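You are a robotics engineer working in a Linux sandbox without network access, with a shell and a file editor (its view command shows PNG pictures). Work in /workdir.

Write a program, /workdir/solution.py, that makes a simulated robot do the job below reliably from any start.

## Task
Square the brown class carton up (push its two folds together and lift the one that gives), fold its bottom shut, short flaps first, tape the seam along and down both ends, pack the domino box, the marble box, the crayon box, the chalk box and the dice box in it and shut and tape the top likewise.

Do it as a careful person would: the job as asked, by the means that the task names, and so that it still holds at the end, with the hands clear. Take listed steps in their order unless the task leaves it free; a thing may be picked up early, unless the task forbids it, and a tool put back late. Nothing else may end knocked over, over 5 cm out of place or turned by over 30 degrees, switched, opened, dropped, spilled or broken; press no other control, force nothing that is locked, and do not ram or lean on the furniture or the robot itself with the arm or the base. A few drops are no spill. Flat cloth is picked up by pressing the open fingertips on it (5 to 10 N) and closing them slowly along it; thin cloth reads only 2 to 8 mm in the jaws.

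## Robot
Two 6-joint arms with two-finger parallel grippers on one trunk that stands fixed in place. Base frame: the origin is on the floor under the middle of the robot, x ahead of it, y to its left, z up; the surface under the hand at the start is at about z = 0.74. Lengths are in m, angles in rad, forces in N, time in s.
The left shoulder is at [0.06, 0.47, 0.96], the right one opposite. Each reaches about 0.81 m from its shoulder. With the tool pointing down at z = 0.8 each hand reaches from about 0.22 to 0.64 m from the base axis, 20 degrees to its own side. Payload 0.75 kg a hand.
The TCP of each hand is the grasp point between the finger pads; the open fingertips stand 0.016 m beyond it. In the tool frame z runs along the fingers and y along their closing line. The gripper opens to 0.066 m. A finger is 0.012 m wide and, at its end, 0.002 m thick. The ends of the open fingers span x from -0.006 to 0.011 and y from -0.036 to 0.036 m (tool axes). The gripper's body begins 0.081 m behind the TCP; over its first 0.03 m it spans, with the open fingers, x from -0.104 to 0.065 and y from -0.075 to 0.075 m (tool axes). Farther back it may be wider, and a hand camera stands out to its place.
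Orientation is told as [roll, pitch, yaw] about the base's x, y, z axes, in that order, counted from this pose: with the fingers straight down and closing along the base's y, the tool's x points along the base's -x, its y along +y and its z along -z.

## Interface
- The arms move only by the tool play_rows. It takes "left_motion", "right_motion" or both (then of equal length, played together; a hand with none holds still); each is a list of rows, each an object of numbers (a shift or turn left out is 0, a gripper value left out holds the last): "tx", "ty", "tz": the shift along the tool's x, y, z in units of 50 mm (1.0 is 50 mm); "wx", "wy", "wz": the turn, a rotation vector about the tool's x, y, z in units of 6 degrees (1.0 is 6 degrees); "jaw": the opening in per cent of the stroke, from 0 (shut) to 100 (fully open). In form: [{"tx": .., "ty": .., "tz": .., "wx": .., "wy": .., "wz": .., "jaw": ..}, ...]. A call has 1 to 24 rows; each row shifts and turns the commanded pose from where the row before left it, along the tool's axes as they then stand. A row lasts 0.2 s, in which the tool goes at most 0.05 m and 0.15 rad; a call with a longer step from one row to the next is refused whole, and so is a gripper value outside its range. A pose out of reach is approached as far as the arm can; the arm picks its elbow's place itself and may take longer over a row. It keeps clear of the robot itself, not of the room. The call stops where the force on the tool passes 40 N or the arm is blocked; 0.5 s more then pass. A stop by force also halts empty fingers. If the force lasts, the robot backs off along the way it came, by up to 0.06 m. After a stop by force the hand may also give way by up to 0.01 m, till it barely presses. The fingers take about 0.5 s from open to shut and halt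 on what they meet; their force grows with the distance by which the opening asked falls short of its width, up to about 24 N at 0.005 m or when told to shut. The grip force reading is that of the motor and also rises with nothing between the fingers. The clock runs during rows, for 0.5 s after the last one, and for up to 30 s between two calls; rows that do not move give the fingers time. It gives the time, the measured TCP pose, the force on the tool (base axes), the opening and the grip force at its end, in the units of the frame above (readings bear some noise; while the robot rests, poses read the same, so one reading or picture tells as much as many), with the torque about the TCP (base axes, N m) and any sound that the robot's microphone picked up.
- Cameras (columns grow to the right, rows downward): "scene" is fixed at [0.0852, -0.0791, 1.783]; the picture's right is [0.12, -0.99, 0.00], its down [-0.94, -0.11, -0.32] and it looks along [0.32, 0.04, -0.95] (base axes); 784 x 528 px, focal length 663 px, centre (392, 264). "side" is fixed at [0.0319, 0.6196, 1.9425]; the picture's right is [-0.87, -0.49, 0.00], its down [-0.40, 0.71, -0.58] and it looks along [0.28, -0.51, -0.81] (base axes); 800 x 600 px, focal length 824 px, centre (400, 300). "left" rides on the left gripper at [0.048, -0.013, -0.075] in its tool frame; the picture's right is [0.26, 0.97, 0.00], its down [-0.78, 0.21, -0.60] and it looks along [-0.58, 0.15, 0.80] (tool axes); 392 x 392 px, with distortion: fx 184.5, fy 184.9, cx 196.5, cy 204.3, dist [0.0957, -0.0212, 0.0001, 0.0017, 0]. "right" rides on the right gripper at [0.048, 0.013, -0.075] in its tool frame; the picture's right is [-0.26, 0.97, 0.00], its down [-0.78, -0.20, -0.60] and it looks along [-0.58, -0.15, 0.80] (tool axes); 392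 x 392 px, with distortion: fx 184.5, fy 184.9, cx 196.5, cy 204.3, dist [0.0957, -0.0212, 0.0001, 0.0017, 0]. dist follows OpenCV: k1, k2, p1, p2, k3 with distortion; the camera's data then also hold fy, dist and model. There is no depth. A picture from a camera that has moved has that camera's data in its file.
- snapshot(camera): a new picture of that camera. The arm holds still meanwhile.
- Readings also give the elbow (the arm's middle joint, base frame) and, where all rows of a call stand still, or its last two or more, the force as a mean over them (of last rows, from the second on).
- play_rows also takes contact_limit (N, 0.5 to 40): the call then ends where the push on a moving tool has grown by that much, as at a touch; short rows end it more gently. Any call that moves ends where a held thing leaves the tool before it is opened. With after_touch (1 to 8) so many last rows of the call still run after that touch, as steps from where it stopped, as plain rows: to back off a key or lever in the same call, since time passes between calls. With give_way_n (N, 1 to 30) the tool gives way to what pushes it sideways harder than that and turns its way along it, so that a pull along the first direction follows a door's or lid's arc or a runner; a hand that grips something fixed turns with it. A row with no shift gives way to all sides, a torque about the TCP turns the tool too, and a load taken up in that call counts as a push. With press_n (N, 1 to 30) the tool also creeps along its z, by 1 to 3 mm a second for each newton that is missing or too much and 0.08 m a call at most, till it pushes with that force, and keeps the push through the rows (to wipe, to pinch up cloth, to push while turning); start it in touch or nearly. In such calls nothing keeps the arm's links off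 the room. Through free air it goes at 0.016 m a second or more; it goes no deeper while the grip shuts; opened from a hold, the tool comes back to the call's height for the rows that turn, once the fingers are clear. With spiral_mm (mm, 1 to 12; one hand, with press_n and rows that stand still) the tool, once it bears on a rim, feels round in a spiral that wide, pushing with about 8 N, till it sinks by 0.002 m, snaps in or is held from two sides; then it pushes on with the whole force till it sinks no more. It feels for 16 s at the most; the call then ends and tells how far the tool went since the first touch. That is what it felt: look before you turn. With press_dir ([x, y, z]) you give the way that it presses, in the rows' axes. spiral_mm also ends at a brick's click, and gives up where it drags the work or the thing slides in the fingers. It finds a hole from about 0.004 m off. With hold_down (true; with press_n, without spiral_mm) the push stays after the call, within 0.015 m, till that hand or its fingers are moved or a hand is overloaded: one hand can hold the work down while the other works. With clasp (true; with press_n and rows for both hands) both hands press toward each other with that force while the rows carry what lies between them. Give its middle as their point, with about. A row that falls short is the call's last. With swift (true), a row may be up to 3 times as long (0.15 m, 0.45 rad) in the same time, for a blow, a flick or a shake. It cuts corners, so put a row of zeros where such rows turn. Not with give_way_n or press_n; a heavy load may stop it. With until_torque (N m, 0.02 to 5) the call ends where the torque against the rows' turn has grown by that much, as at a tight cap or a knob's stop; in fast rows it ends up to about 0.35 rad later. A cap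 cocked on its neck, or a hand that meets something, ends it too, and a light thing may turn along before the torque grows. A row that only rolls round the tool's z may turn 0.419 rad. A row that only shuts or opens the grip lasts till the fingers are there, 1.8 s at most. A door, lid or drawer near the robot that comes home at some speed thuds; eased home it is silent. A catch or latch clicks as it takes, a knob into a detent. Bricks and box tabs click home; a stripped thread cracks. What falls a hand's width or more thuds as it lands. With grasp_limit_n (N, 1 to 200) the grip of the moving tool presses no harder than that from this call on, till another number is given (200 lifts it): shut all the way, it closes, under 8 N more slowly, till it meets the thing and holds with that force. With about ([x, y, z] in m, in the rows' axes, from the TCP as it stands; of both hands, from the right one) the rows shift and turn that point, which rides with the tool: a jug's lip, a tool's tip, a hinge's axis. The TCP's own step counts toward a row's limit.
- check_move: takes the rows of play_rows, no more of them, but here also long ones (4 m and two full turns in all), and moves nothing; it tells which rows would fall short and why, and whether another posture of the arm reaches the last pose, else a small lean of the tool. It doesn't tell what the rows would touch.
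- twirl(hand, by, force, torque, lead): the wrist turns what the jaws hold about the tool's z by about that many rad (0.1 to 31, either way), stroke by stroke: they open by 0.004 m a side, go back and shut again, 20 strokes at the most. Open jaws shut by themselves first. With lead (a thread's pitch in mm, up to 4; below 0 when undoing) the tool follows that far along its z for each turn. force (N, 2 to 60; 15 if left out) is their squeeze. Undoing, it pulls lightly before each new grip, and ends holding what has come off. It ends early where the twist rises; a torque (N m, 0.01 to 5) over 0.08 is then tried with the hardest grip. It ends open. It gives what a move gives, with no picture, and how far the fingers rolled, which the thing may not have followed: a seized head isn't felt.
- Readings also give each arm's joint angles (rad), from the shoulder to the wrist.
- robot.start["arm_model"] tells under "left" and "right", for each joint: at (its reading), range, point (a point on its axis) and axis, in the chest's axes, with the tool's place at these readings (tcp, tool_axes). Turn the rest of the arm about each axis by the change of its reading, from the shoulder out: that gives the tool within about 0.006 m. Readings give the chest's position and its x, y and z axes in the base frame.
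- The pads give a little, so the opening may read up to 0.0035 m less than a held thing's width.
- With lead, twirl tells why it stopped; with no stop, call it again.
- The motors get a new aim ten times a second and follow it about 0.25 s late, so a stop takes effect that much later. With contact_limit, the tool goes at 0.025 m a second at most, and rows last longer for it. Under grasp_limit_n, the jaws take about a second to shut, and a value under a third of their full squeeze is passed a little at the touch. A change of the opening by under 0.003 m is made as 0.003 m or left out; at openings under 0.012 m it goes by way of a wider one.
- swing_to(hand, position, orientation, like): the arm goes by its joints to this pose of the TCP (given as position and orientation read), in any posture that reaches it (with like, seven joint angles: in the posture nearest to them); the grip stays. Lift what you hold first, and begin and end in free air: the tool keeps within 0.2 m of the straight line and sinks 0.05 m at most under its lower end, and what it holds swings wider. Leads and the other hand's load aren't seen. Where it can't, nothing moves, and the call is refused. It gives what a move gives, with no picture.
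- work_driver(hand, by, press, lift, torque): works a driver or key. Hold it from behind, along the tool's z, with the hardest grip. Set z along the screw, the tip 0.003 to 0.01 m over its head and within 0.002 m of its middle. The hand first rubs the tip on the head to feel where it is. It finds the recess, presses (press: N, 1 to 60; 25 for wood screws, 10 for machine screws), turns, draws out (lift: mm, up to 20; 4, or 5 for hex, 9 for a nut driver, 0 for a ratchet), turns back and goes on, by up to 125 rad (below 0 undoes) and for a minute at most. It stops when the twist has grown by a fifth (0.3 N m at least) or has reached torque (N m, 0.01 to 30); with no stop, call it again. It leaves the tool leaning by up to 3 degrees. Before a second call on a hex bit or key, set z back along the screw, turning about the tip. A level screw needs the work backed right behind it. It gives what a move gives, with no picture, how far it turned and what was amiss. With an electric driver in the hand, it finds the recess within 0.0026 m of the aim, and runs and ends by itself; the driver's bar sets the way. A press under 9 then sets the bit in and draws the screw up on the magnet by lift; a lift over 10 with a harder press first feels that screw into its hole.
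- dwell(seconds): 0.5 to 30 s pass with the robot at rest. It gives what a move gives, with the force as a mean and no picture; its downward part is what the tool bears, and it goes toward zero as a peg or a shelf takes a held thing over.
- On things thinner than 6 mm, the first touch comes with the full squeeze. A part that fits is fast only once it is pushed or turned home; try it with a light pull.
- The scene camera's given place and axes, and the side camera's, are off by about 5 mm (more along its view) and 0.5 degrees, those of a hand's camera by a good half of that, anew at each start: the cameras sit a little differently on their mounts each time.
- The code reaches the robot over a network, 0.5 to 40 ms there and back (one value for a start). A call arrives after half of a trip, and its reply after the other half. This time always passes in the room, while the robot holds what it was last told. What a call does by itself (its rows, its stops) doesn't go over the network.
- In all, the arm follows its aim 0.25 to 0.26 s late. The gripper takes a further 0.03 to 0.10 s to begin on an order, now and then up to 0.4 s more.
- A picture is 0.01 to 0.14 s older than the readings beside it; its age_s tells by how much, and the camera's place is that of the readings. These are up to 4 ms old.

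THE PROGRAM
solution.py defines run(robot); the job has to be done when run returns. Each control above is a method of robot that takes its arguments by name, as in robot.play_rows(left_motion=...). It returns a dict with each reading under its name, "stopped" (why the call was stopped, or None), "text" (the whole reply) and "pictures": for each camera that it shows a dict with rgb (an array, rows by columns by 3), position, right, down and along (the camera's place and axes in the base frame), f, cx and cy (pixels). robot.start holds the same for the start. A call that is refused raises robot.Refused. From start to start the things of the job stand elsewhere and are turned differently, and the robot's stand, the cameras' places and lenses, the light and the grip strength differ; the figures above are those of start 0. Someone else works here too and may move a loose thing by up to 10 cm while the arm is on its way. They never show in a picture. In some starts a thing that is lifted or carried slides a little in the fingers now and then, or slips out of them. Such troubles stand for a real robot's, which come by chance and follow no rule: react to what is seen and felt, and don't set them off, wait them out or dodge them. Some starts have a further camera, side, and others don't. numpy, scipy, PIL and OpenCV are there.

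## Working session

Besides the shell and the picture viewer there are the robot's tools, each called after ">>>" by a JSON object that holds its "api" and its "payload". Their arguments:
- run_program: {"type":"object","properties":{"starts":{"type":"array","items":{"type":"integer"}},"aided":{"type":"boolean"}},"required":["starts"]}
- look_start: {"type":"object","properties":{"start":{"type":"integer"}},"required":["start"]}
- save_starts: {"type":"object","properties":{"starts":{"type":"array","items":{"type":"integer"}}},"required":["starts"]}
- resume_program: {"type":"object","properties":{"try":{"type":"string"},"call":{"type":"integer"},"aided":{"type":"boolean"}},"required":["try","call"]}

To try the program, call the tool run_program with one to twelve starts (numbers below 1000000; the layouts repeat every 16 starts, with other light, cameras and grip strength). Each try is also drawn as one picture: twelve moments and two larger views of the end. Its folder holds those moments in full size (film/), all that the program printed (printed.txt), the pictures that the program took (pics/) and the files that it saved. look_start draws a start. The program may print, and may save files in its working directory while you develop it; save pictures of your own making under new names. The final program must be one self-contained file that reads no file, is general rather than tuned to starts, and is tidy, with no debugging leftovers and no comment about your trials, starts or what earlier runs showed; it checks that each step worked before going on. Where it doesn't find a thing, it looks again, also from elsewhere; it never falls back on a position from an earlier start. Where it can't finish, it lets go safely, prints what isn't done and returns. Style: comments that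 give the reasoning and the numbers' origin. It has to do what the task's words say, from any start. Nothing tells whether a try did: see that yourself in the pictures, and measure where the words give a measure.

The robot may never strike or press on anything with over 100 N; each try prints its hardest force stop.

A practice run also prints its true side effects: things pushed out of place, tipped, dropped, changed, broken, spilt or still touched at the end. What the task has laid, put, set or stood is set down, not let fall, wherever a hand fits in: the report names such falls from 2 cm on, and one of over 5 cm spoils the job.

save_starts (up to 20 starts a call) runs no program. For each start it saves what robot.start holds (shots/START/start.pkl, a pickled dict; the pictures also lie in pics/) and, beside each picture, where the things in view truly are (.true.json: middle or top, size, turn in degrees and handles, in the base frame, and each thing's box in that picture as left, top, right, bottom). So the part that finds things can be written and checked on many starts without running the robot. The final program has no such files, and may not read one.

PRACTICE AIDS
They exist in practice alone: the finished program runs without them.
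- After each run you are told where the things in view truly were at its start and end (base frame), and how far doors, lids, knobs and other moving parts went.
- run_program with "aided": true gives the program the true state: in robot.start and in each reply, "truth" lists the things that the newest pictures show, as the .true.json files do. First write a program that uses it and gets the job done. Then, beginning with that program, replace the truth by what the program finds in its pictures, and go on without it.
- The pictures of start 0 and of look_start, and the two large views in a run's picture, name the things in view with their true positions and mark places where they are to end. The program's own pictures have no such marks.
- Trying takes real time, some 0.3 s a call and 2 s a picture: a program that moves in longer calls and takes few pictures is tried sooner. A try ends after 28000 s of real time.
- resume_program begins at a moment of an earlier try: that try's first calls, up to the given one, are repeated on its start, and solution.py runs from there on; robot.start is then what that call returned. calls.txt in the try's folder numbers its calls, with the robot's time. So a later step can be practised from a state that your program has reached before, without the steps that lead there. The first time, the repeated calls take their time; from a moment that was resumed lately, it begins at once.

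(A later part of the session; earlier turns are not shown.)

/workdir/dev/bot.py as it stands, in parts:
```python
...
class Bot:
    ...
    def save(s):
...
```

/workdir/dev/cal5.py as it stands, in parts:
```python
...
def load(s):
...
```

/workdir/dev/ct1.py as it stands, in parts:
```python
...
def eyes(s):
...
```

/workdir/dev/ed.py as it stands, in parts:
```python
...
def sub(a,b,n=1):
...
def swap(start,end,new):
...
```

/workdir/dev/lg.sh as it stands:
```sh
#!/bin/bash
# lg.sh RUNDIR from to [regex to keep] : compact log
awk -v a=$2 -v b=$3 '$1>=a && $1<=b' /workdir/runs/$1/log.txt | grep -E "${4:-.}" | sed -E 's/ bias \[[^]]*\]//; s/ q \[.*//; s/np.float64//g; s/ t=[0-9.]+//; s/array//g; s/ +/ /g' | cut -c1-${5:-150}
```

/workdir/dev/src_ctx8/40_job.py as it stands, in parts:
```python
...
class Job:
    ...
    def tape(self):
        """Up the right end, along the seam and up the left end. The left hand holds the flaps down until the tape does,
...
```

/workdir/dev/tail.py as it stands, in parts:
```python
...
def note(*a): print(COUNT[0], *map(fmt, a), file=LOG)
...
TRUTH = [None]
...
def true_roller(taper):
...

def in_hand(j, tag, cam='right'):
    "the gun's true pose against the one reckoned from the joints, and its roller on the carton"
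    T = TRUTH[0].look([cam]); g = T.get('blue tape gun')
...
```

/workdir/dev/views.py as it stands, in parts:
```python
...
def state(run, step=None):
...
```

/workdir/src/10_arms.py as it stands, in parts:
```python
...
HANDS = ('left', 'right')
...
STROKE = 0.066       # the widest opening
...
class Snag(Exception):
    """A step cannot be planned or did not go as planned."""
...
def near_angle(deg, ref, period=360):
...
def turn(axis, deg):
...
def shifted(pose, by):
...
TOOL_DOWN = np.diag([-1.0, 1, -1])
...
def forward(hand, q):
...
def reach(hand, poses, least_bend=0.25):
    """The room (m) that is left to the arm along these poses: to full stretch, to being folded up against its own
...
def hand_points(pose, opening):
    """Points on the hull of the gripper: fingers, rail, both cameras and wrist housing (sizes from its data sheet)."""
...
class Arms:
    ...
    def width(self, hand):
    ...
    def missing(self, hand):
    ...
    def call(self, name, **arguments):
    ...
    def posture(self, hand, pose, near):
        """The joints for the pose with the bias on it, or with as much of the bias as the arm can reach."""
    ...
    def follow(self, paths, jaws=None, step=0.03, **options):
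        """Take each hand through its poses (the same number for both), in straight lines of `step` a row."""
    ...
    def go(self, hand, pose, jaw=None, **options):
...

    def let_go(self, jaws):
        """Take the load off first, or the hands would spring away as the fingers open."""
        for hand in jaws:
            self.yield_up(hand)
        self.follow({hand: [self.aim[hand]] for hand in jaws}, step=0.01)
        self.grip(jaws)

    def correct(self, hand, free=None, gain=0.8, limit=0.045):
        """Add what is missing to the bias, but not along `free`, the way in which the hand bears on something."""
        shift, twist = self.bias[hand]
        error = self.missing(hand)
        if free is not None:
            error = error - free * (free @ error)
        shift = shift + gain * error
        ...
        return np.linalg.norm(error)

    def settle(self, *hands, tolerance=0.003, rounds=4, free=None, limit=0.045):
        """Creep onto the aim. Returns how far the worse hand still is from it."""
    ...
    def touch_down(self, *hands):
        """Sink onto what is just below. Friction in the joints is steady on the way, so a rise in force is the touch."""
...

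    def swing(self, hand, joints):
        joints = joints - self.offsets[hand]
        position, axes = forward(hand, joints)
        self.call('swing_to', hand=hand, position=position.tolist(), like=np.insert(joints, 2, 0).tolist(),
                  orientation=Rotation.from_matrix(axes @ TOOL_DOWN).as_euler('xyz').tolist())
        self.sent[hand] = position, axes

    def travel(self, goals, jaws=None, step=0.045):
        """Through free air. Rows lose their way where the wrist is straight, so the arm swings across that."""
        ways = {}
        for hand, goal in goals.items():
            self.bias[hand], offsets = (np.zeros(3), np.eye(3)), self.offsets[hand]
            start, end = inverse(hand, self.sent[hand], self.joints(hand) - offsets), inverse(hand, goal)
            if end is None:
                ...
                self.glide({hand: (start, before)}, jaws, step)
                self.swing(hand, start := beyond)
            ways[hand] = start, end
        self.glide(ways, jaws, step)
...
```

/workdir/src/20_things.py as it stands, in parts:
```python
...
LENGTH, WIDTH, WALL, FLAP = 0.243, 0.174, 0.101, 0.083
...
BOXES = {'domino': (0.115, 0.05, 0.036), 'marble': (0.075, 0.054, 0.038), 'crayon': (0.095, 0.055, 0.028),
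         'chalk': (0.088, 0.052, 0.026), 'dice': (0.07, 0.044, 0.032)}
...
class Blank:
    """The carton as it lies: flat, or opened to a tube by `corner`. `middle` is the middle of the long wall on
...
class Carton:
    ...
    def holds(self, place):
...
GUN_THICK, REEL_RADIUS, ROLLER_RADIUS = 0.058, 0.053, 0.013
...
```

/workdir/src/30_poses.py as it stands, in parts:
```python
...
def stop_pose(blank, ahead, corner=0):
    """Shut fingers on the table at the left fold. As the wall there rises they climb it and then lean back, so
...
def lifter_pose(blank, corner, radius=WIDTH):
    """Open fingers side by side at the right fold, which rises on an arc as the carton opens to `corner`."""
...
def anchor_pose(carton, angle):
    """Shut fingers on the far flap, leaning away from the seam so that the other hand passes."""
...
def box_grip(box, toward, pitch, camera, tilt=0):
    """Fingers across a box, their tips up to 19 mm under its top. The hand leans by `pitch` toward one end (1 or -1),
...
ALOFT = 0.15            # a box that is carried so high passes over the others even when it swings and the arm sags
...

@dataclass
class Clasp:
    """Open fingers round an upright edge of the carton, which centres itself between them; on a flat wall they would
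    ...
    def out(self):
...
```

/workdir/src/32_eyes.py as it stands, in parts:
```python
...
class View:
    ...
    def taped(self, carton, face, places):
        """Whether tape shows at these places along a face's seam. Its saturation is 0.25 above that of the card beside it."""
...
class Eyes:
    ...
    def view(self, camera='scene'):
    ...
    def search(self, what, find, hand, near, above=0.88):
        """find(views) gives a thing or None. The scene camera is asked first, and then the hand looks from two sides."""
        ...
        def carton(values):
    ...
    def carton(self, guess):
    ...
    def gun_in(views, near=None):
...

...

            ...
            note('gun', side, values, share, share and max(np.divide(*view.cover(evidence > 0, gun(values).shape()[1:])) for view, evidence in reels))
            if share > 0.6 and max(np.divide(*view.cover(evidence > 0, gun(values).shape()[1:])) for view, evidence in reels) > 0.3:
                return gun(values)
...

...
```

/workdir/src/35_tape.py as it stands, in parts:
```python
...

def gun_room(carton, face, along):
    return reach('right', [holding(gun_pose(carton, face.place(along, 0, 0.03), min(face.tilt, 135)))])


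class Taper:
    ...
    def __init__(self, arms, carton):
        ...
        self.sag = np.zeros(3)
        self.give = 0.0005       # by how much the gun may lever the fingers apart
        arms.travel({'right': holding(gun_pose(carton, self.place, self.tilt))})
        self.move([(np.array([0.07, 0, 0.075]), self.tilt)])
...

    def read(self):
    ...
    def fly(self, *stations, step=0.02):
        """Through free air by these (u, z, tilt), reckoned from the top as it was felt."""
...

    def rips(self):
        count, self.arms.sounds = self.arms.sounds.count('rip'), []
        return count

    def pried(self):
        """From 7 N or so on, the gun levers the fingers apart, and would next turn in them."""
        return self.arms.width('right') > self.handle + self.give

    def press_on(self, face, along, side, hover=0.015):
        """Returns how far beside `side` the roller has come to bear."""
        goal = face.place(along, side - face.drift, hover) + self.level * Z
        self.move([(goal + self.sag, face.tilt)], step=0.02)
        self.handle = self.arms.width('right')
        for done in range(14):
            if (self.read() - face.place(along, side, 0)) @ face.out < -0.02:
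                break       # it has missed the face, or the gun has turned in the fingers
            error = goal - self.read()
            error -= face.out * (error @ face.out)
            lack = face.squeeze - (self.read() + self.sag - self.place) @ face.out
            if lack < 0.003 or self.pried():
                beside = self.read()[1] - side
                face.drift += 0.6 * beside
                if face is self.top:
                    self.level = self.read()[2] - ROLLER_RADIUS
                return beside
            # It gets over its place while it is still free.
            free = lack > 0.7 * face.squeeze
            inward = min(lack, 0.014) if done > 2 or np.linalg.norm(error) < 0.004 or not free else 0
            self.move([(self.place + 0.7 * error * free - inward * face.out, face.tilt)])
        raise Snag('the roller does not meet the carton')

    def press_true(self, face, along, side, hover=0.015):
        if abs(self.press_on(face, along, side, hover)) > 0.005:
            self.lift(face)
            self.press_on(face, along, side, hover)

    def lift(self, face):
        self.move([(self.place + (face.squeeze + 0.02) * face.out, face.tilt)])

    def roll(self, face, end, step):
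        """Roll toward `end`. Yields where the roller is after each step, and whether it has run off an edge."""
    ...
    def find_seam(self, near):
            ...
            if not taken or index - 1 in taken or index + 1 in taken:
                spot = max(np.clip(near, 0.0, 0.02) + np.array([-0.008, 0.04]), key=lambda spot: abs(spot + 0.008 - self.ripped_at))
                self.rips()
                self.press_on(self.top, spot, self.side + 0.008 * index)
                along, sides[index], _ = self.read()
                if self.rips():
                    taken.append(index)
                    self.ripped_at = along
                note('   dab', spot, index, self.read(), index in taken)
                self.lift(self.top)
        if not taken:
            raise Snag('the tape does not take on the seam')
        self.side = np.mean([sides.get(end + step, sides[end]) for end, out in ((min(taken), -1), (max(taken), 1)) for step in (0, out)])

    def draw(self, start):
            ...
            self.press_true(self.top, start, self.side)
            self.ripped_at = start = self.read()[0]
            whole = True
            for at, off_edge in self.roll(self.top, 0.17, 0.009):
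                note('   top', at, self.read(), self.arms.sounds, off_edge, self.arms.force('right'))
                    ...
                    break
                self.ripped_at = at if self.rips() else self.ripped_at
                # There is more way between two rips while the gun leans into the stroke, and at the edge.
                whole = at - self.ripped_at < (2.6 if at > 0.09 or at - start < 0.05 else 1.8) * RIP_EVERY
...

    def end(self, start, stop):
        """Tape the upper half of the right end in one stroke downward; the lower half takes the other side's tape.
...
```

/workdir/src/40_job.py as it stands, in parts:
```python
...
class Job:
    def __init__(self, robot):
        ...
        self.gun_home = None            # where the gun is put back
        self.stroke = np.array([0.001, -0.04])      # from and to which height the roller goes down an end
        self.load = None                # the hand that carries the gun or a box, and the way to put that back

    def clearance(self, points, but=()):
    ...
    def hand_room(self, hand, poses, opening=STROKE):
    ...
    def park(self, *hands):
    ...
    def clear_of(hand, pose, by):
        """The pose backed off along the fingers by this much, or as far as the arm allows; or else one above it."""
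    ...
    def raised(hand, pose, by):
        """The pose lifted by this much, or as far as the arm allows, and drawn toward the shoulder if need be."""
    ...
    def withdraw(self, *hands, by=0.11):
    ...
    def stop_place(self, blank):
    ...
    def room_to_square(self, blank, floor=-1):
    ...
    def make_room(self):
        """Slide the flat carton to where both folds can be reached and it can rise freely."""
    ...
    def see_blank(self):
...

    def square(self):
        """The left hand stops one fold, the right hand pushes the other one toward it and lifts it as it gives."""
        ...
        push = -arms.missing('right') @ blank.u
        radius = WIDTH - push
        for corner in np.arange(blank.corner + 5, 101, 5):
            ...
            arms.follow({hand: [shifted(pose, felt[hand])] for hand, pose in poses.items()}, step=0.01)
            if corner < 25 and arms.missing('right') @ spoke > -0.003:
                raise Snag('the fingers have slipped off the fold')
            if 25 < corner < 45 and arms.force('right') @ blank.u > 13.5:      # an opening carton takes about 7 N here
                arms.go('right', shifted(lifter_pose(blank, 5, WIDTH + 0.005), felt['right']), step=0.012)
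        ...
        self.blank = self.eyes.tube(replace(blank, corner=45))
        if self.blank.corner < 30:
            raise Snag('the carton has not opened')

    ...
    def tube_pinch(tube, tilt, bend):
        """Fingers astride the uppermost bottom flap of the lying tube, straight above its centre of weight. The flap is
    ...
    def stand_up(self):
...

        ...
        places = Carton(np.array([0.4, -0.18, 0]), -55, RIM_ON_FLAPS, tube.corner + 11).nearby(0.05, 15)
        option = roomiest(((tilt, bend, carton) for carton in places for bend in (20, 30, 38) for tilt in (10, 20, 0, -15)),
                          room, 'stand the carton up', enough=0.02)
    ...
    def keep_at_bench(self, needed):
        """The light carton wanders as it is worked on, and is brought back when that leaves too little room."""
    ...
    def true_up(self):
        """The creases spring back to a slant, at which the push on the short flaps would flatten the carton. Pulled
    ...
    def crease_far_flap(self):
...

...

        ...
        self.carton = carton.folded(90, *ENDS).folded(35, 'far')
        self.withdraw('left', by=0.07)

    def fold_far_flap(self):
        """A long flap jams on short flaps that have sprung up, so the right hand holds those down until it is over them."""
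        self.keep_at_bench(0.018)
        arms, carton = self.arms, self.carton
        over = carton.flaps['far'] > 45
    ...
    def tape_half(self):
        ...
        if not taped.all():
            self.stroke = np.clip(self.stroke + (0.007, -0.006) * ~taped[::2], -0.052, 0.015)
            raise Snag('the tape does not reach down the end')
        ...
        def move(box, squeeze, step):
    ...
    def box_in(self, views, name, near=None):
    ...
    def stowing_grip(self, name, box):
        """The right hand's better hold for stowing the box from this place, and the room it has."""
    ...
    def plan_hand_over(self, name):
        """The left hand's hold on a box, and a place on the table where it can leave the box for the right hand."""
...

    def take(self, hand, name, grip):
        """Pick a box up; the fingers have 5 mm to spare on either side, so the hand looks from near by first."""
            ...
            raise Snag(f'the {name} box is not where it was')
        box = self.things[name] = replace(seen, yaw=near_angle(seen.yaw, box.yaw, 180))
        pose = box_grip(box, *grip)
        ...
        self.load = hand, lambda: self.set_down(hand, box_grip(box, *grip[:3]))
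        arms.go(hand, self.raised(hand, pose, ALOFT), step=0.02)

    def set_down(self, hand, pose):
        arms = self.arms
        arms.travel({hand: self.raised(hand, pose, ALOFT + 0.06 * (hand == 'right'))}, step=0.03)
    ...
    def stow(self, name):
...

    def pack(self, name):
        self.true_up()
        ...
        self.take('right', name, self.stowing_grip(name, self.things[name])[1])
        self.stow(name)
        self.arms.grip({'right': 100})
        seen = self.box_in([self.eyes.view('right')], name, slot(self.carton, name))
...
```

```bash
cd /workdir; dev/lg.sh 110_start17 167 199 "~" 100 | sed -E 's/ rot \[[^]]*\]//; s/ w 0.0[0-9]+//' | awk 'NR%3==1 || NR>44' | head -30; grep -h "fit B" runs/110_start*/log.txt runs/105*/log.txt | awk '{print $(NF-2)}' | tr -d 'c)' | awk '$1>20' | tr '\n' ' '; grep "truth B" runs/110_start17/log.txt | tail -1; echo; dev/lg.sh 110_start0 92 98 "~|snag" 110;  dev/lg.sh 110_start14 88 116 "~ r|snag|fit" 100 | awk 'NR%3==0' | sed -E 's/ rot \[[^]]*\]//; s/ w 0.0[0-9]+//'
```

```text
167 ~ l at [0.422 0.027 0.762] miss [-3 -1 -5] F [0 2 2]
168 ~ r at [ 0.451 -0.397 0.768] miss [-4 31 -1] F [ 2 -12 -1]
171 ~ r at [ 0.452 -0.39 0.809] miss [-3 29 -5] F [ 0 -11 -2]
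174 ~ r at [ 0.448 -0.372 0.854] miss [ 0 16 -10] F [ 1 -4 -1]
176 ~ r at [ 0.449 -0.359 0.88 ] miss [ -1 14 -10] F [ 0 -5 0]
177 ~ l at [0.433 0.013 0.782] miss [-8 -9 4] F [-4 10 0]
179 ~ r at [ 0.447 -0.328 0.914] miss [ -2 13 -17] F [-1 -6 5]
180 ~ l at [ 0.425 -0.003 0.803] miss [-1 3 6] F [ 2 5 -2]
182 ~ r at [ 0.442 -0.284 0.936] miss [ 1 6 -19] F [-3 -5 -1]
183 ~ l at [0.415 0.007 0.818] miss [ 9 6 -1] F [ 4 0 -2]
185 ~ r at [ 0.439 -0.237 0.949] miss [ 1 -1 -24] F [-2 -2 0]
186 ~ l at [0.416 0.024 0.82 ] miss [ 7 8 -5] F [ 3 -4 -2]
188 ~ r at [ 0.435 -0.196 0.948] miss [ 1 -1 -25] F [-3 -2 0]
191 ~ r at [ 0.443 -0.252 0.932] miss [ -1 -6 -18] F [3 2 0]
194 ~ r at [ 0.449 -0.344 0.9 ] miss [ -2 -8 -24] F [2 0 1]
196 ~ r at [ 0.452 -0.388 0.857] miss [ -1 -10 -27] F [1 0 1]
197 ~ l at [0.418 0.101 0.873] miss [ 0 2 -6] F [ 3 -2 -2]
197 ~ r at [ 0.45 -0.417 0.939] miss [ 3 -6 -13] F [-1 0 -2]
199 ~ l at [0.222 0.549 1.12 ] miss [-2 1 0] F [1 0 1]
199 ~ r at [ 0.221 -0.621 1.119] miss [-1 1 1] F [ 1 -1 2]
45 45 42 42 43 43 48 48 30 31 37 36 36 36 36 36 36 36 50 50 44 46 48 49 45 45 44 44 50 50 44 44 55 55 53 53 48 48 41 42 51 51 44 44 48 48 56 56 
92 ~ r at [ 0.445 -0.369 0.836] miss [ -2 32 -11] rot [0 0 0] F [ 0 -12 0] w 0.0659
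93 ~ r at [ 0.444 -0.366 0.853] miss [ -1 31 -13] rot [0 0 0] F [ 1 -11 0] w 0.0659
94 ~ r at [ 0.445 -0.359 0.87 ] miss [ -1 26 -16] rot [0 0 0] F [ 0 -10 -1] w 0.0659
94 ~ l at [0.455 0.049 0.76 ] miss [ -1 -15 8] rot [-2 -1 0] F [-5 11 1] w 0.0000
95 ~ r at [ 0.447 -0.355 0.883] miss [ -4 31 -18] rot [0 0 1] F [ 0 -12 1] w 0.0659
95 ~ l at [0.466 0.05 0.763] miss [-11 -22 13] rot [-2 -1 -1] F [-4 14 -4] w 0.0000
96 ~ r at [ 0.449 -0.357 0.896] miss [ -6 42 -21] rot [1 0 2] F [ 0 -18 3] w 0.0659
96 ~ l at [0.472 0.047 0.772] miss [-18 -25 12] rot [-2 0 -2] F [-3 20 -4] w 0.0000
97 ~ r at [ 0.452 -0.355 0.915] miss [ -9 48 -29] rot [1 1 2] F [-1 0 0] w 0.0659
97 ~ l at [0.474 0.044 0.778] miss [-20 -24 13] rot [-2 0 -2] F [-1 1 5] w 0.0000
98 == snag B(0.451,-0.077 y-91.2 c2) l miss [0 0 0] F [-1 1 5] w 0.0000 r miss [0 0 0] F [-1 0 0] w 0.0659
90 ~ r at [ 0.416 -0.379 0.844] miss [ 1 7 -3] F [ 0 -1 -1]
93 ~ r at [ 0.417 -0.358 0.881] miss [ 0 6 -5] F [ 0 0 -1]
96 ~ r at [ 0.42 -0.325 0.906] miss [-1 4 -5] F [ 0 0 -3]
99 ~ r at [ 0.422 -0.285 0.93 ] miss [ 0 2 -13] F [-3 -1 -1]
102 ~ r at [ 0.424 -0.244 0.936] miss [ 0 2 -13] F [-2 -2 0]
106 ~ r at [ 0.426 -0.24 0.924] miss [-2 -3 -8] F [3 1 0]
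109 ~ r at [ 0.419 -0.338 0.902] miss [-1 -3 -9] F [ 3 2 -1]
112 ~ r at [ 0.418 -0.411 0.844] miss [ -4 -6 -16] F [-1 0 1]
115 fit B(0.434,-0.139 y-90.6 c8) 0.972 0.014
```

```bash
cd /workdir; cat dev/off.py | head -30; cat dev/views.py | head -30; cat dev/ed.py
```

```text
import numpy as np, glob, json, itertools, time
np.set_printoptions(precision=3, suppress=True, linewidth=200)
G={'__name__':'sol'}
exec(''.join(open(f).read() for f in sorted(glob.glob('/workdir/src/*.py'))),G); G['note']=lambda *a:None; globals().update({k:v for k,v in G.items() if not k.startswith('__')})
Job.note=staticmethod(lambda *a:None)
LAY=json.load(open('/workdir/dev/layouts.json'))
def job(s):
    j=object.__new__(Job); L=LAY[str(s)]; j.things=dict(BOUNDS)
    j.things.update({n:Block(np.array([*L[n][:2],0.749+z[2]]),L[n][2],*z) for n,z in BOXES.items()})
    j.things['board']=Block(np.array([*L['board'][:2],0.749]),L['board'][2],*BOARD)
    j.gun=Gun(np.array([*L['gun'][:2],0.769]),L['gun'][2]); j.things.update(j.gun.blocks()); return j
exec(open('/workdir/dev/off.py').read())
import pickle, os
class U(pickle.Unpickler):
    def persistent_load(s, p): o = object.__new__(G[p[0]]); vars(o).update(p[1]); return o
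def state(run, step=None):
    fs=sorted(glob.glob(f'/workdir/runs/{run}/state/*.pkl'),key=lambda f:int(os.path.basename(f)[:-4]))
    return U(open(fs[-1] if step is None else f'/workdir/runs/{run}/state/{step}.pkl','rb')).load()
def view(run, call, st=None):
    e=(st or state(run))['eyes']; f=glob.glob(f'/workdir/runs/{run}/shots/{call:04d}_*.jpg')[0]; cam=f.split('_')[-1][:-4]
    d=pickle.load(open(f'/workdir/runs/{run}/shots/{call:04d}.pkl','rb')); p=dict(d['picture'],rgb=cv2.imread(f)[...,::-1])
    pose=e['fixed'] if cam=='scene' else compose(forward(cam,d['joints'][cam]),e['mounts'][cam])
    v=View(p,pose,e['gains'][cam]); v.truth=d['truth']; return v
import glob
def sub(a,b,n=1):
    "replace in whichever src file holds the text"
    hit=[f for f in glob.glob('/workdir/src/*.py')+['/workdir/dev/tail.py'] if a in open(f).read()]
    assert len(hit)==1,(len(hit),a[:80]); s=open(hit[0]).read(); assert n==0 or s.count(a)==n,(s.count(a),a[:80]); open(hit[0],'w').write(s.replace(a,b))
def swap(start,end,new):
    "replace from the text start up to (not including) the text end"
    hit=[f for f in glob.glob('/workdir/src/*.py')+['/workdir/dev/tail.py'] if start in open(f).read()]
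    assert len(hit)==1,(len(hit),start); s=open(hit[0]).read(); assert s.count(start)==1,start; i=s.index(start); j=s.index(end,i+1) if end else len(s); open(hit[0],'w').write(s[:i]+new+s[j:])
```

```bash
cd /workdir; cat > /tmp/t.py <<'E'
exec(open('/workdir/dev/views.py').read())
st=state('110_start17'); j=object.__new__(Job); vars(j).update({k:v[1] for k,v in st['job'].items()})
for x,y,yaw,c in (0.408,-0.118,-100.8,36),(0.408,-0.118,-100.8,45),(0.408,-0.118,-90,36),(0.43,-0.118,-100.8,36),(0.43,-0.113,-86,36),(0.43,-0.113,-86,45),(0.42,-0.113,-90,30):
    t=Blank(np.array([x,y,0]),yaw,c); out=[]
    for tilt in 20,10,0,-15,-30:
        p=j.tube_pinch(t,tilt,38); out.append('%d: %.3f/%.3f'%(tilt,reach('right',p),j.clearance(np.vstack([hand_points(q,STROKE) for q in p]),['beyond'])))
    print(x,y,yaw,c,*out,'sq %.3f'%j.room_to_square(replace(t,corner=0)))
E
python3 /tmp/t.py; grep -h " stand (" runs/110*/log.txt | cut -c1-100
```

```text
0.408 -0.118 -100.8 36 20: 0.105/-0.007 10: 0.130/-0.009 0: 0.156/-0.007 -15: 0.142/-0.006 -30: 0.106/-0.004 sq 0.009
0.408 -0.118 -100.8 45 20: 0.106/0.007 10: 0.133/0.011 0: 0.162/0.013 -15: 0.148/0.011 -30: 0.096/0.011 sq 0.009
0.408 -0.118 -90 36 20: 0.056/-0.004 10: 0.095/-0.002 0: 0.125/0.001 -15: 0.162/-0.004 -30: 0.135/0.001 sq 0.009
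0.43 -0.118 -100.8 36 20: 0.097/-0.002 10: 0.123/-0.002 0: 0.150/0.001 -15: 0.140/0.004 -30: 0.109/0.002 sq 0.016
0.43 -0.113 -86 36 20: 0.051/0.011 10: 0.073/0.010 0: 0.105/0.011 -15: 0.153/0.010 -30: 0.138/0.007 sq 0.019
0.43 -0.113 -86 45 20: 0.044/0.026 10: 0.073/0.025 0: 0.110/0.024 -15: 0.160/0.023 -30: 0.145/0.023 sq 0.019
0.42 -0.113 -90 30 20: 0.057/-0.007 10: 0.091/-0.006 0: 0.120/-0.003 -15: 0.152/-0.006 -30: 0.126/-0.004 sq 0.016
175 stand (0 38 C(0.400,-0.190 y-55.0 c56 L0 R0 N0 F0)) 0.022
101 stand (0 38 C(0.400,-0.180 y-55.0 c53 L0 R0 N0 F0)) 0.018
160 stand (20 38 C(0.400,-0.180 y-70.0 c54 L0 R0 N0 F0)) 0.020
171 stand (10 30 C(0.400,-0.190 y-55.0 c58 L0 R0 N0 F0)) 0.022
180 stand (-15 38 C(0.400,-0.180 y-55.0 c48 L0 R0 N0 F0)) 0.006
146 stand (20 30 C(0.400,-0.180 y-55.0 c61 L0 R0 N0 F0)) 0.021
149 stand (20 38 C(0.400,-0.180 y-55.0 c56 L0 R0 N0 F0)) 0.022
118 stand (0 30 C(0.400,-0.200 y-55.0 c60 L0 R0 N0 F0)) 0.022
112 stand (10 38 C(0.400,-0.180 y-55.0 c56 L0 R0 N0 F0)) 0.020
```

```bash
cd /workdir; dev/lg.sh 110_start3 1900 2100 "fit|top |dab|snag|SNAG" 120 | awk '{if($2=="top"){n++; if(n%2) next} print}' | head -30; dev/lg.sh 110_start14 1240 1347 "fit|dab|snag|SNAG" 100 | head -20; python3 - <<'E'
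from PIL import Image
ims=[Image.open(f'/workdir/runs/110_start{s}/shots/{n}_scene.jpg').crop((300,150,700,450)) for s,n in ((3,2010),(3,2100),(14,1347))]
m=Image.new('RGB',(1200,300)); [m.paste(i,(400*k,0)) for k,i in enumerate(ims)]; m.save('/workdir/v/m.png')
E
```

```text
1908 fit C(0.363,-0.217 y-29.2 c90 L90 R90 N-10 F35) 0.894 0.019
1935 fit C(0.370,-0.160 y-48.5 c90 L90 R90 N-10 F35) 0.852 0.032
1958 fit C(0.370,-0.162 y-49.4 c90 L90 R90 N-10 F90) 0.688 0.017
1983 fit C(0.378,-0.160 y-45.1 c90 L90 R90 N90 F90) 0.753 0.004
2004 top 0.000 [0. 0.017 0.007] ['rip'] False [-1.1 2.8 12.6]
2006 top 0.021 [0.021 0.016 0.006] ['rip'] False [-0.5 3.5 10. ]
2008 top 0.042 [0.042 0.011 0. ] [] False [2.1 3.1 8.1]
2009 SNAG shut the top and tape one half of it the gun has turned in the fingers draw:1318 < tape_half:1983
2010 == snag C(0.372,-0.159 y-45.2 c92 L90 R90 N90 F90) l miss [ 1 0 -5] F [ 1 -3 12] w 0.0655 r miss [-2 -3 -7] F [2 2 
2030 fit C(0.377,-0.159 y-45.1 c90 L90 R90 N50 F50) 0.962 0.028
2047 fit C(0.366,-0.162 y-47.9 c90 L90 R90 N50 F50) 0.961 0.027
2079 top -0.012 [-0.012 0.014 0.008] ['snap', 'rip', 'rip'] False [-1.3 3.6 14.4]
2081 top 0.009 [0.009 0.015 0.007] [] False [ 0.7 2.9 12.7]
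2083 top 0.029 [0.029 0.014 0.005] [] False [-0.3 3.7 11.4]
2085 top 0.048 [0.048 0.012 0.002] [] False [1.4 2.6 9.4]
2087 top 0.068 [ 0.068 0.009 -0.004] [] False [1.9 2.9 6.5]
2095 dab 0.060 0 [ 0.067 0.005 -0.007] False
2099 SNAG shut the top and tape one half of it the roller does not meet the carton press_on:1269 < find_seam:1297 < draw
2100 == snag C(0.361,-0.162 y-48.0 c92 L90 R90 N90 F90) l miss [-1 0 -5] F [ 1 -3 11] w 0.0655 r miss [-1 0 -5] F [1 0 3
1257 fit C(0.375,-0.156 y-45.5 c90 L90 R90 N90 F90) 0.923 0.006
1285 dab 0.040 0 [0.046 0.014 0.013] False
1290 dab 0.040 -1 [0.043 0.002 0.013] False
1297 dab 0.040 1 [0.048 0.02 0.013] False
1302 dab 0.040 -2 [ 0.044 -0.004 0.012] False
1309 dab 0.040 2 [0.045 0.027 0.013] False
1314 dab 0.040 -3 [ 0.048 -0.011 0.013] False
1321 dab 0.040 3 [0.045 0.034 0.014] False
1326 dab 0.040 -4 [ 0.047 -0.019 0.013] False
1333 dab 0.040 4 [0.045 0.041 0.013] False
1338 dab 0.040 -5 [ 0.047 -0.031 0.012] False
1345 dab 0.040 5 [0.044 0.05 0.013] False
1346 SNAG shut the top and tape one half of it the tape does not take on the seam find_seam:1305 < d
1347 == snag C(0.376,-0.151 y-44.7 c89 L90 R90 N90 F90) l miss [ 1 0 -7] F [ 0 0 14] w 0.0660 r miss
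```

View /workdir/v/m.png

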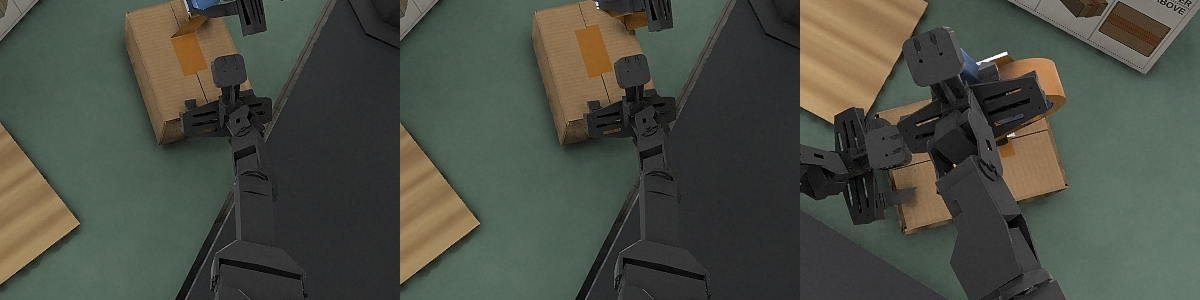

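```bash
cd /workdir; cat > dev/tops.py <<'E'
import glob,re,sys
num=lambda s:[float(x) for x in re.findall(r'-?\d+\.?\d*',s)]
for d in [d for a in sys.argv[1:] for d in sorted(glob.glob(f'runs/{a}*'))]:
    out=[];cur=[];step=0
    def flush(tag):
        global cur
        if cur:
            f=[c[0] for c in cur]; out.append('%s%d F%.0f/%.0f z%.0f/%.0f r%d%s'%('s',step,f[0],min(f[:-1] or f),cur[0][1]*1e3,cur[max(0,len(cur)-2)][1]*1e3,sum(c[2] for c in cur),tag)); cur=[]
    for l in open(d+'/log.txt'):
        w=l.split()
        if len(w)<2: continue
        if w[1]=='####': step=int(w[3])
        if w[1]=='top': v=num(l); cur.append((v[-1],v[4],"'rip'" in l))
        if w[1]=='seam': flush('')
        if w[1]=='dab': flush('!dab')
        if w[1]=='SNAG': flush('!!')
    print(d[5:].replace('_start','/'),' | '.join(out))
E
python3 dev/tops.py 110 100_start1 100_start2 100_start6 100_start7| cut -c1-260; dev/lg.sh 110_start14 1272 1286 "~ r|top|!!" 110 | sed -E 's/ rot \[[^]]*\]//' | head -24
```

```text
110/0 s4 F11/6 z9/9 r7 | s6 F11/8 z10/9 r7 | s13 F10/8 z7/6 r7 | s15 F14/11 z4/1 r7
110/10 s4 F10/6 z10/9 r7 | s6 F9/-2 z12/7 r7 | s6 F11/-2 z10/4 r7 | s13 F9/5 z8/7 r7 | s13 F12/3 z8/7 r7 | s15 F9/-2 z8/4 r7
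110/11 s4 F9/8 z20/20 r7 | s4 F10/10 z21/20 r0!dab | s4 F11/9 z22/21 r7 | s4 F10/-2 z15/9 r7 | s4 F11/9 z17/16 r7 | s6 F10/10 z17/15 r7 | s13 F9/5 z11/11 r7 | s15 F12/10 z12/11 r7
110/14 s4 F8/8 z13/13 r0!dab | s4 F9/-2 z13/7 r6 | s6 F12/-0 z17/13 r7 | s6 F11/11 z15/14 r1!dab | s6 F12/10 z14/13 r7 | s13 F13/13 z13/14 r1!dab | s13 F13/12 z19/18 r7 | s13 F12/4 z13/10 r7 | s15 F13/3 z14/12 r7
110/15 s4 F8/-0 z13/11 r7 | s6 F10/10 z16/16 r0!dab | s6 F12/10 z15/14 r7 | s6 F12/10 z11/11 r7 | s13 F14/12 z8/7 r7 | s15 F13/11 z6/6 r0!dab | s15 F14/12 z7/7 r6
110/17 
110/3 s4 F10/-1 z13/10 r7 | s4 F9/8 z14/14 r7 | s4 F10/9 z13/12 r7 | s6 F10/1 z14/10 r7 | s6 F10/9 z13/13 r7 | s6 F8/8 z13/12 r7 | s6 F9/-3 z14/6 r7 | s6 F10/9 z14/12 r7 | s6 F10/8 z13/12 r7 | s13 F14/8 z8/0 r3!! | s13 F14/6 z8/-4 r4!dab | s13 F14/10 z8/5 r4!d
110/4 s4 F10/7 z13/12 r7 | s4 F10/8 z12/11 r7
110/5 s4 F9/7 z14/14 r7 | s6 F8/8 z17/16 r7 | s6 F9/8 z18/16 r7
110/8 s4 F8/-0 z14/12 r7 | s4 F10/7 z14/13 r7 | s6 F9/7 z14/12 r7 | s13 F9/6 z9/9 r7 | s15 F11/9 z10/9 r7
100/1 s4 F10/8 z11/11 r7 | s6 F9/8 z13/13 r7 | s13 F11/9 z8/9 r7 | s15 F12/9 z9/9 r7
100/10 
100/2 s4 F10/-0 z13/11 r7 | s6 F10/0 z14/13 r7 | s13 F11/7 z12/11 r7 | s15 F11/-2 z12/7 r7 | s15 F10/-2 z11/5 r7 | s15 F9/7 z12/11 r7
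100/6 s4 F8/8 z12/12 r7 | s6 F9/-3 z13/9 r7 | s13 F11/10 z9/9 r7 | s15 F10/9 z11/9 r7
100/7 s4 F9/-1 z9/8 r7 | s6 F9/-3 z13/6 r7 | s6 F10/9 z9/9 r7 | s13 F13/11 z5/5 r7 | s15 F15/4 z4/-0 r7
1272 ~ r at [ 0.339 -0.098 1.061] miss [0 0 0] F [ 1 0 -2] w 0.0218
1273 !! heard: rip
1273 ~ r at [ 0.341 -0.097 1.055] miss [-2 -2 -8] F [-1 1 6] w 0.0218
1274 ~ r at [ 0.339 -0.094 1.054] miss [ -1 -4 -20] F [-1 2 12] w 0.0218
1275 ~ r at [ 0.345 -0.098 1.052] miss [ 0 -7 -19] F [-1 3 13] w 0.0218
1275 top -0.008 [-0.008 0.017 0.013] ['snap', 'rip'] False [-0.9 3.4 12.6]
1276 ~ r at [ 0.352 -0.104 1.052] miss [ -1 -7 -18] F [-1 4 13] w 0.0218
1276 top 0.002 [0.002 0.017 0.013] [] False [-0.8 4.1 13.4]
1277 ~ r at [ 0.358 -0.11 1.052] miss [ 0 -8 -18] F [ 0 2 13] w 0.0218
1277 top 0.008 [0.008 0.019 0.013] [] False [ 0.3 2.5 13.3]
1278 ~ r at [ 0.365 -0.116 1.053] miss [ -1 -8 -19] F [-1 3 13] w 0.0218
1278 top 0.019 [0.019 0.02 0.014] [] False [-1. 2.8 12.9]
1279 ~ r at [ 0.371 -0.123 1.052] miss [ -1 -7 -19] F [ 0 3 14] w 0.0218
1279 top 0.028 [0.028 0.019 0.014] [] False [-0.3 3. 13.6]
1280 ~ r at [ 0.378 -0.13 1.052] miss [ -1 -7 -19] F [-1 2 12] w 0.0218
1280 top 0.037 [0.037 0.018 0.014] [] False [-1.3 2.5 12.5]
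1281 !! heard: snap, rip
1281 ~ r at [ 0.379 -0.137 1.062] miss [-2 0 16] F [ 0 0 -6] w 0.0218
1282 ~ r at [ 0.379 -0.14 1.06 ] miss [-3 -2 12] F [ 2 3 -4] w 0.0218
1283 ~ r at [ 0.38 -0.141 1.054] miss [-2 -1 4] F [ 1 2 -2] w 0.0218
1284 ~ r at [ 0.382 -0.14 1.053] miss [-4 -3 -9] F [0 2 7] w 0.0218
1285 ~ r at [ 0.381 -0.137 1.051] miss [ -3 -5 -19] F [-1 1 12] w 0.0218
1286 ~ r at [ 0.378 -0.142 1.06 ] miss [ 0 -1 16] F [ 0 0 -6] w 0.0218
```

```bash
cd /workdir; cp -r src dev/src_ctx16; cat > /tmp/e.py <<'E'
exec(open('/workdir/dev/ed.py').read())
# ---- tape
swap('''@dataclass
class Face:''','def gun_room','''class Miss(Snag):
    """The roller is not on the face that it was sent to."""


@dataclass
class Face:
    """A face of the carton that takes tape, in the carton's (u, n, z). The tilt is one at which the roller alone
    touches it. The tape takes from about 5 N on: the soft arm has to be sent in by the squeeze for that, and then
    reads the push. Under that load it gives way across the seam by the drift, and along it by the sink."""
    origin: np.ndarray
    along: np.ndarray
    out: np.ndarray
    tilt: float
    squeeze: float
    push: float
    drift: float
    sink: float

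    def place(self, along, side, off):
        return self.origin + along * self.along + side * Y + (ROLLER_RADIUS + off) * self.out


TOP = Face(np.zeros(3), X, Z, tilt=66, squeeze=0.024, push=9, drift=0.006, sink=0)
END = Face(LENGTH / 2 * X, Z, X, tilt=144, squeeze=0.023, push=11.5, drift=-0.002, sink=0.009)
RIP_EVERY = 0.02       # the reel is heard each time that this much tape has been laid on the seam


''')
sub('''        self.give = 0.0005       # by how much the gun may lever the fingers apart
''','')
swap('    def rips(self):','    def press_true(','''    def rips(self):
        count, self.arms.sounds = self.arms.sounds.count('rip'), []
        if count:
            self.ripped_at = self.read()[0]
        return count

    def force(self, direction):
        return self.arms.force('right') @ turn(Z, self.carton.yaw) @ direction

    def pried(self):
        """From 7 N or so on, the gun levers the fingers apart, and would next turn in them."""
        return self.arms.width('right') > self.handle + 0.001

    def press_on(self, face, along, side, hover=0.015):
        """Returns how far beside `side` the roller has come to bear."""
        goal = face.place(along + face.sink, side - face.drift, hover) + self.level * Z
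        self.move([(goal + self.sag, face.tilt)], step=0.02)
        self.handle = self.arms.width('right')
        for done in range(14):
            if (self.read() - face.place(along, side, 0)) @ face.out < -0.024:
                break       # it has missed the face, or the gun has turned in the fingers
            error = goal - self.read()
            lack = face.squeeze - (self.read() + self.sag - self.place) @ face.out
            free, lack = lack > 0.7 * face.squeeze, min(lack, 0.002 * (face.push - self.force(face.out)))
            if lack < 0.003 or self.pried():
                beside = self.read()[1] - side
                face.drift += 0.6 * beside
                if face is self.top:
                    self.level = self.read()[2] - ROLLER_RADIUS
                return beside
            # It gets over the seam while it is still free. Along the seam it is put right only once: friction holds
            # the arm still at first, and further corrections would all come out together under the load.
            inward = min(lack, 0.014) if done > 2 or abs(error[1]) < 0.004 or not free else 0
            steer = 0.7 * free * error[1] * Y + (done == 0) * (error @ face.along) * face.along
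            self.move([(self.place + steer - inward * face.out, face.tilt)])
        raise Miss('the roller does not meet the carton')

''')
sub('''                spot = max(np.clip(near, 0.0, 0.02) + np.array([-0.008, 0.04]), key=lambda spot: abs(spot + 0.008 - self.ripped_at))
                self.rips()
''','''                self.rips()
                spot = max(np.clip(near, 0.0, 0.02) + np.array([-0.008, 0.04]), key=lambda spot: abs(spot + 0.008 - self.ripped_at))
''')
sub('''                along, sides[index], _ = self.read()
                if self.rips():
                    taken.append(index)
                    self.ripped_at = along
''','''                sides[index] = self.read()[1]
                if self.rips():
                    taken.append(index)
''')
sub('''                self.ripped_at = at if self.rips() else self.ripped_at
''','''                self.rips()
''')
sub('''            self.ripped_at = start = self.read()[0]
''','''            self.ripped_at = start = self.read()[0]
            probe(self, 'top')
''')
sub('''            self.lift(self.top)
            if whole:
                return
''','''                if 0.085 < at < 0.095: probe(self, 'topend')
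            self.lift(self.top)
            if whole:
                return
''')
swap('    def end(self, start, stop):',None,'''    def roll_down(self, face, start, stop, side):
        """One stroke down the end; returns how often the reel was heard."""
        self.rips()
        self.press_true(face, start, side, 0.025)
        count = self.rips()
        note('   bite', face.squeeze, face.drift, self.read(), count, self.arms.force('right') @ turn(Z, self.carton.yaw), self.arms.width('right') * 10)
        probe(self, 'bite')
        for at, _ in self.roll(face, self.level + stop, 0.006):
            count += self.rips()
            note('   end', at, self.read(), count, self.arms.force('right') @ turn(Z, self.carton.yaw), self.arms.width('right') * 10)
            if self.force(Z) > 2.5:       # on the wall, the gun's weight is read
                raise Miss('the roller rides on the edge')
            # The push falls off as the arm sinks, and is made up.
            if self.force(X) < 6 and not self.pried():
                self.place = self.place - 0.0015 * face.out
        probe(self, 'foot')
        return count

    def end(self, start, stop):
        """Tape the upper half of the right end from the edge downward; the lower half takes the other side's tape.
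        Under the load the gun rocks, so that the roller is some 6 mm lower than it reads. A stroke that takes
        rips three times or so; until one does, they are tried harder and to either side."""
        heard = 0
        for aside, harder in (0, 0), (0.012, 1), (-0.002, 1), (-0.014, 1), (0.005, 2):
            face, count = replace(END, squeeze=END.squeeze + 0.003 * harder, push=END.push + harder), 0
            self.fly((0.17, 0.05, 95))
            try:
                count = self.roll_down(face, start, stop, self.side + aside)
            except Miss:
                note('   missed', self.read())
                start -= 0.006
            self.lift(face)
            self.fly((0.175, -0.015, 112), step=0.004)      # near full stretch, the shoulder lifts the gun only slowly
            heard += count
            if count >= 3 or count == 2 < heard:
                return
''')
sub("np.array([0.001, -0.04])","np.array([-0.005, -0.04])")
sub("self.stroke = np.clip(self.stroke + (0.007, -0.006) * ~taped[::2], -0.052, 0.015)","self.stroke = np.clip(self.stroke + (0.005, -0.005) * ~taped[::2], -0.05, 0.007)")
sub('''def in_hand(j, tag''','''def probe(taper, tag):
    if TRUTH[0].all and PROBE: note('   PROBE', tag, 'read', taper.read(), 'F', (taper.arms.force('right') @ turn(Z, taper.carton.yaw)).round(1), true_roller(taper))
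PROBE = True

def in_hand(j, tag''')
# ---- arms
swap('    def let_go(self, jaws):','    def correct(','''    def let_go(self, jaws):
        """Take the load off first, or the hands would spring away as the fingers open; but keep what makes up for
        the arm's own sag, or they would drop onto the table."""
        for hand in jaws:
            lift = np.clip(self.bias[hand][0][2], 0, 0.012)
            self.aim[hand], self.bias[hand] = self.pose(hand), (lift * Z, np.eye(3))
        self.follow({hand: [self.aim[hand]] for hand in jaws}, step=0.01)
        try:
            self.grip(jaws)
        except Snag:        # a jolt has stopped the call, and with it the fingers
            self.grip(jaws)

''')
swap('    def swing(self, hand, joints):','    def travel(','''    def swing(self, hand, joints):
        """Returns whether the robot has found a way to this posture."""
        joints = joints - self.offsets[hand]
        position, axes = forward(hand, joints)
        try:
            self.call('swing_to', hand=hand, position=position.tolist(), like=np.insert(joints, 2, 0).tolist(),
                      orientation=Rotation.from_matrix(axes @ TOOL_DOWN).as_euler('xyz').tolist())
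        except Snag:
            return False
        self.sent[hand] = position, axes
        return True

''')
sub("                self.swing(hand, start := beyond)\n","                start = beyond if self.swing(hand, beyond) else before\n")
# ---- far flap
sub('''        self.withdraw('left', by=0.07)

    def fold_far_flap''','''        self.withdraw('left', by=0.07)
        # The wrist turns right round for the next hold, so the hand changes places high over the flaps.
        arms.go('left', self.raised('left', arms.aim['left'], 0.11))
        arms.travel({'left': self.raised('left', self.clear_of('left', anchor_pose(carton, 15), 0.08), 0.07)})

    def fold_far_flap''')
# ---- gun
sub('''            if share > 0.6 and max(np.divide''','''            # The frame hides half of the handle unless the gun lies on it.
            if share > (0.6 if side == 1 else 0.42) and max(np.divide''')
# ---- boxes
swap('    def take(self, hand, name, grip):','        box = self.things[name] = replace(seen','''    def find_box(self, name):
        near = self.things[name].top
        self.things[name] = self.eyes.search(f'the {name} box', lambda views: self.box_in(views, name), HANDS[int(near[1] < 0)],
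                                             near, self.carton.rim + FLAP + 0.04)

    def take(self, hand, name, grip):
        """Pick a box up; the fingers have 5 mm to spare on either side, so the hand looks from near by first.
        Returns False if the box turns out to be elsewhere."""
        arms, box = self.arms, self.things[name]
        pose = self.clear_of(hand, box_grip(box, *grip), 0.07)
        above = self.raised(hand, pose, 0.18 if hand == 'right' else 0.08)
        arms.travel({hand: above}, {hand: 100})
        arms.go(hand, pose)
        arms.settle(hand, rounds=2)
        seen = self.box_in([self.eyes.view(hand)], name, box)
        if seen is None or np.linalg.norm(seen.top - box.top) > 0.025 or abs(near_angle(seen.yaw - box.yaw, 0, 180)) > 15:
            arms.go(hand, above)
            self.park(hand)
            if seen is None:
                self.find_box(name)
            else:
                self.things[name] = seen
            return False
''')
sub('''        arms.go(hand, self.raised(hand, pose, ALOFT), step=0.02)

''','''        arms.go(hand, self.raised(hand, pose, ALOFT), step=0.02)
        return True

''')
swap('    def pack(self, name):','''        self.stow(name)
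''','''    def get_box(self, name):
        """Get a box into the right hand, by way of the table if only the left hand reaches it."""
        needed = 0.018
        for _ in range(6):
            room, grip = self.stowing_grip(name, self.things[name])
            if room > needed:
                if self.take('right', name, grip):
                    return
                needed = 0.018
                continue
            grip, spot = self.plan_hand_over(name)
            if self.take('left', name, grip):
                self.things[name], needed = spot, 0
                self.set_down('left', box_grip(spot, 1, *grip[1:3]))
                self.park('left')
        raise Snag(f'the {name} box is never where it was seen')

    def pack(self, name):
        self.true_up()
        self.keep_at_bench(0.008)
        for other in [each for each in BOXES if each in self.things and each != name]:
            self.things[other] = self.box_in([self.eyes.view()], other) or self.things[other]
        self.find_box(name)
        if self.carton.holds(self.things[name].top):
            del self.things[name]
            return
        self.get_box(name)
''')
# ---- square
swap('    def square(self):','        radius = WIDTH - push','''    def opened(self):
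        """Whether the carton stands open so far that the hand gets at its flap over the deck."""
        return self.blank.corner > 30 and max(self.hand_room('right', self.tube_pinch(self.blank, tilt, 45)) for tilt in (10, 0, -15)) > 0.003

    def push_folds(self, blank):
        """Fingertips that drag on the table would wedge there, so those of the right hand travel just over it."""
        arms = self.arms
        arms.go('right', shifted(lifter_pose(blank, blank.corner), Z * (arms.pose('right')[0][2] + 0.0035 - lifter_pose(blank, 0)[0][2])))
        arms.settle('right', tolerance=0.002, rounds=3)
        slack = arms.force('right') @ blank.u
        for _ in range(16):
            arms.follow({'left': [arms.aim['left']], 'right': [shifted(arms.aim['right'], -0.007 * blank.u)]})
            self.note('push', *[(arms.force(hand) @ blank.u, arms.force(hand)[2], arms.missing(hand) @ blank.u, arms.pose(hand)[0][2]) for hand in HANDS])
            if arms.force('right')[2] > 9:
                raise Snag('the fingers have climbed onto the fold')
            if arms.force('right') @ blank.u - max(slack, 0) > 12:
                return
            arms.correct('right', free=blank.u)
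            arms.correct('left', free=Z, gain=0.6)
        raise Snag('the folds were not felt between the hands')

    def square(self):
        """The left hand stops one fold, the right hand pushes the other one toward it and lifts it as it gives."""
        self.see_blank()
        if self.opened():
            return
        self.make_room()
        # The card's thickness makes a flat carton look open by 10 degrees, and the fingers must not pass over the fold.
        arms, blank = self.arms, replace(self.blank, corner=max(0, self.blank.corner - 15))
        ahead = self.stop_place(blank)
        goals = {'left': stop_pose(blank, ahead), 'right': lifter_pose(blank, 0)}
        arms.travel({hand: shifted(pose, 0.09 * Z) for hand, pose in goals.items()}, {'left': 0, 'right': 100})
        arms.follow({hand: [shifted(pose, 0.02 * Z)] for hand, pose in goals.items()})
        arms.settle(*HANDS, rounds=2)
        arms.touch_down(*HANDS)
        self.note('down', arms.pose('left')[0], arms.force('left'), arms.pose('right')[0], arms.force('right'))
        flat = blank.corner < 8
        if flat:
            self.push_folds(blank)
        else:       # it gives at once, with nothing to feel; the stop and the fingers take up 24 mm of play
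            arms.go('right', shifted(lifter_pose(blank, blank.corner), -0.024 * blank.u), step=0.012)
        # The fingers rise with the fold, for it would bind if it had to slide on them, and ease off if the push grows.
        felt = {'left': arms.pose('left')[0] - goals['left'][0], 'right': arms.pose('right')[0] - lifter_pose(blank, blank.corner)[0]}
        push = -arms.missing('right') @ blank.u
''')
sub("if corner < 25 and arms.missing('right') @ spoke > -0.003:","if flat and corner < 25 and arms.force('right') @ spoke < 4:")
sub("if 25 < corner < 45 and arms.force","if 25 < corner < 70 and arms.force")
sub('''        if self.blank.corner < 30:
            raise Snag('the carton has not opened')''','''        if not self.opened():
            raise Snag('the carton has not opened')''')
sub("for bend in (20, 30, 38) for tilt","for bend in (20, 30, 38, 45) for tilt")
E
python3 /tmp/e.py && python3 dev/build.py && grep -h -A8 "push (" runs/110_start{0,3,4,5,8,10,11,15}/log.txt | grep "~ r" | sed -E 's/.*F \[(.*)\] w.*/\1/' | awk '{printf "%d ", -$2} END{print ""}' | cut -c1-900
```

```text
0 0 1 1 3 6 8 11 13 12 12 13 13 12 11 10 1 1 2 0 5 7 11 18 14 13 14 14 11 7 4 0 2 2 1 8 12 7 10 8 8 9 9 5 0 1 0 0 4 6 9 11 16 16 14 14 13 10 6 4 1 2 3 4 4 6 7 11 12 12 12 12 12 9 9 6 -1 1 0 2 5 7 12 13 12 12 11 9 8 7 5 1 0 1 2 2 5 6 13 10 11 10 10 6 5 4 0 0 2 1 3 7 9 12 15 15 13 13 14 11 6 5 0 1 1 0 4 9 14 12 12 11 10 8 5 4 1 1 2 3 5 10 13 12 11 11 10 6 3 4 
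```

```bash
cd /workdir; python3 - <<'E'
exec(open('/workdir/dev/ed.py').read())
sub("push = -arms.missing('right') @ blank.u\n","push = max(0.013, -arms.missing('right') @ blank.u)\n")
E
python3 dev/build.py; python3 -m pyflakes solution.py 2>/dev/null | head
```

```text
(no output)
```

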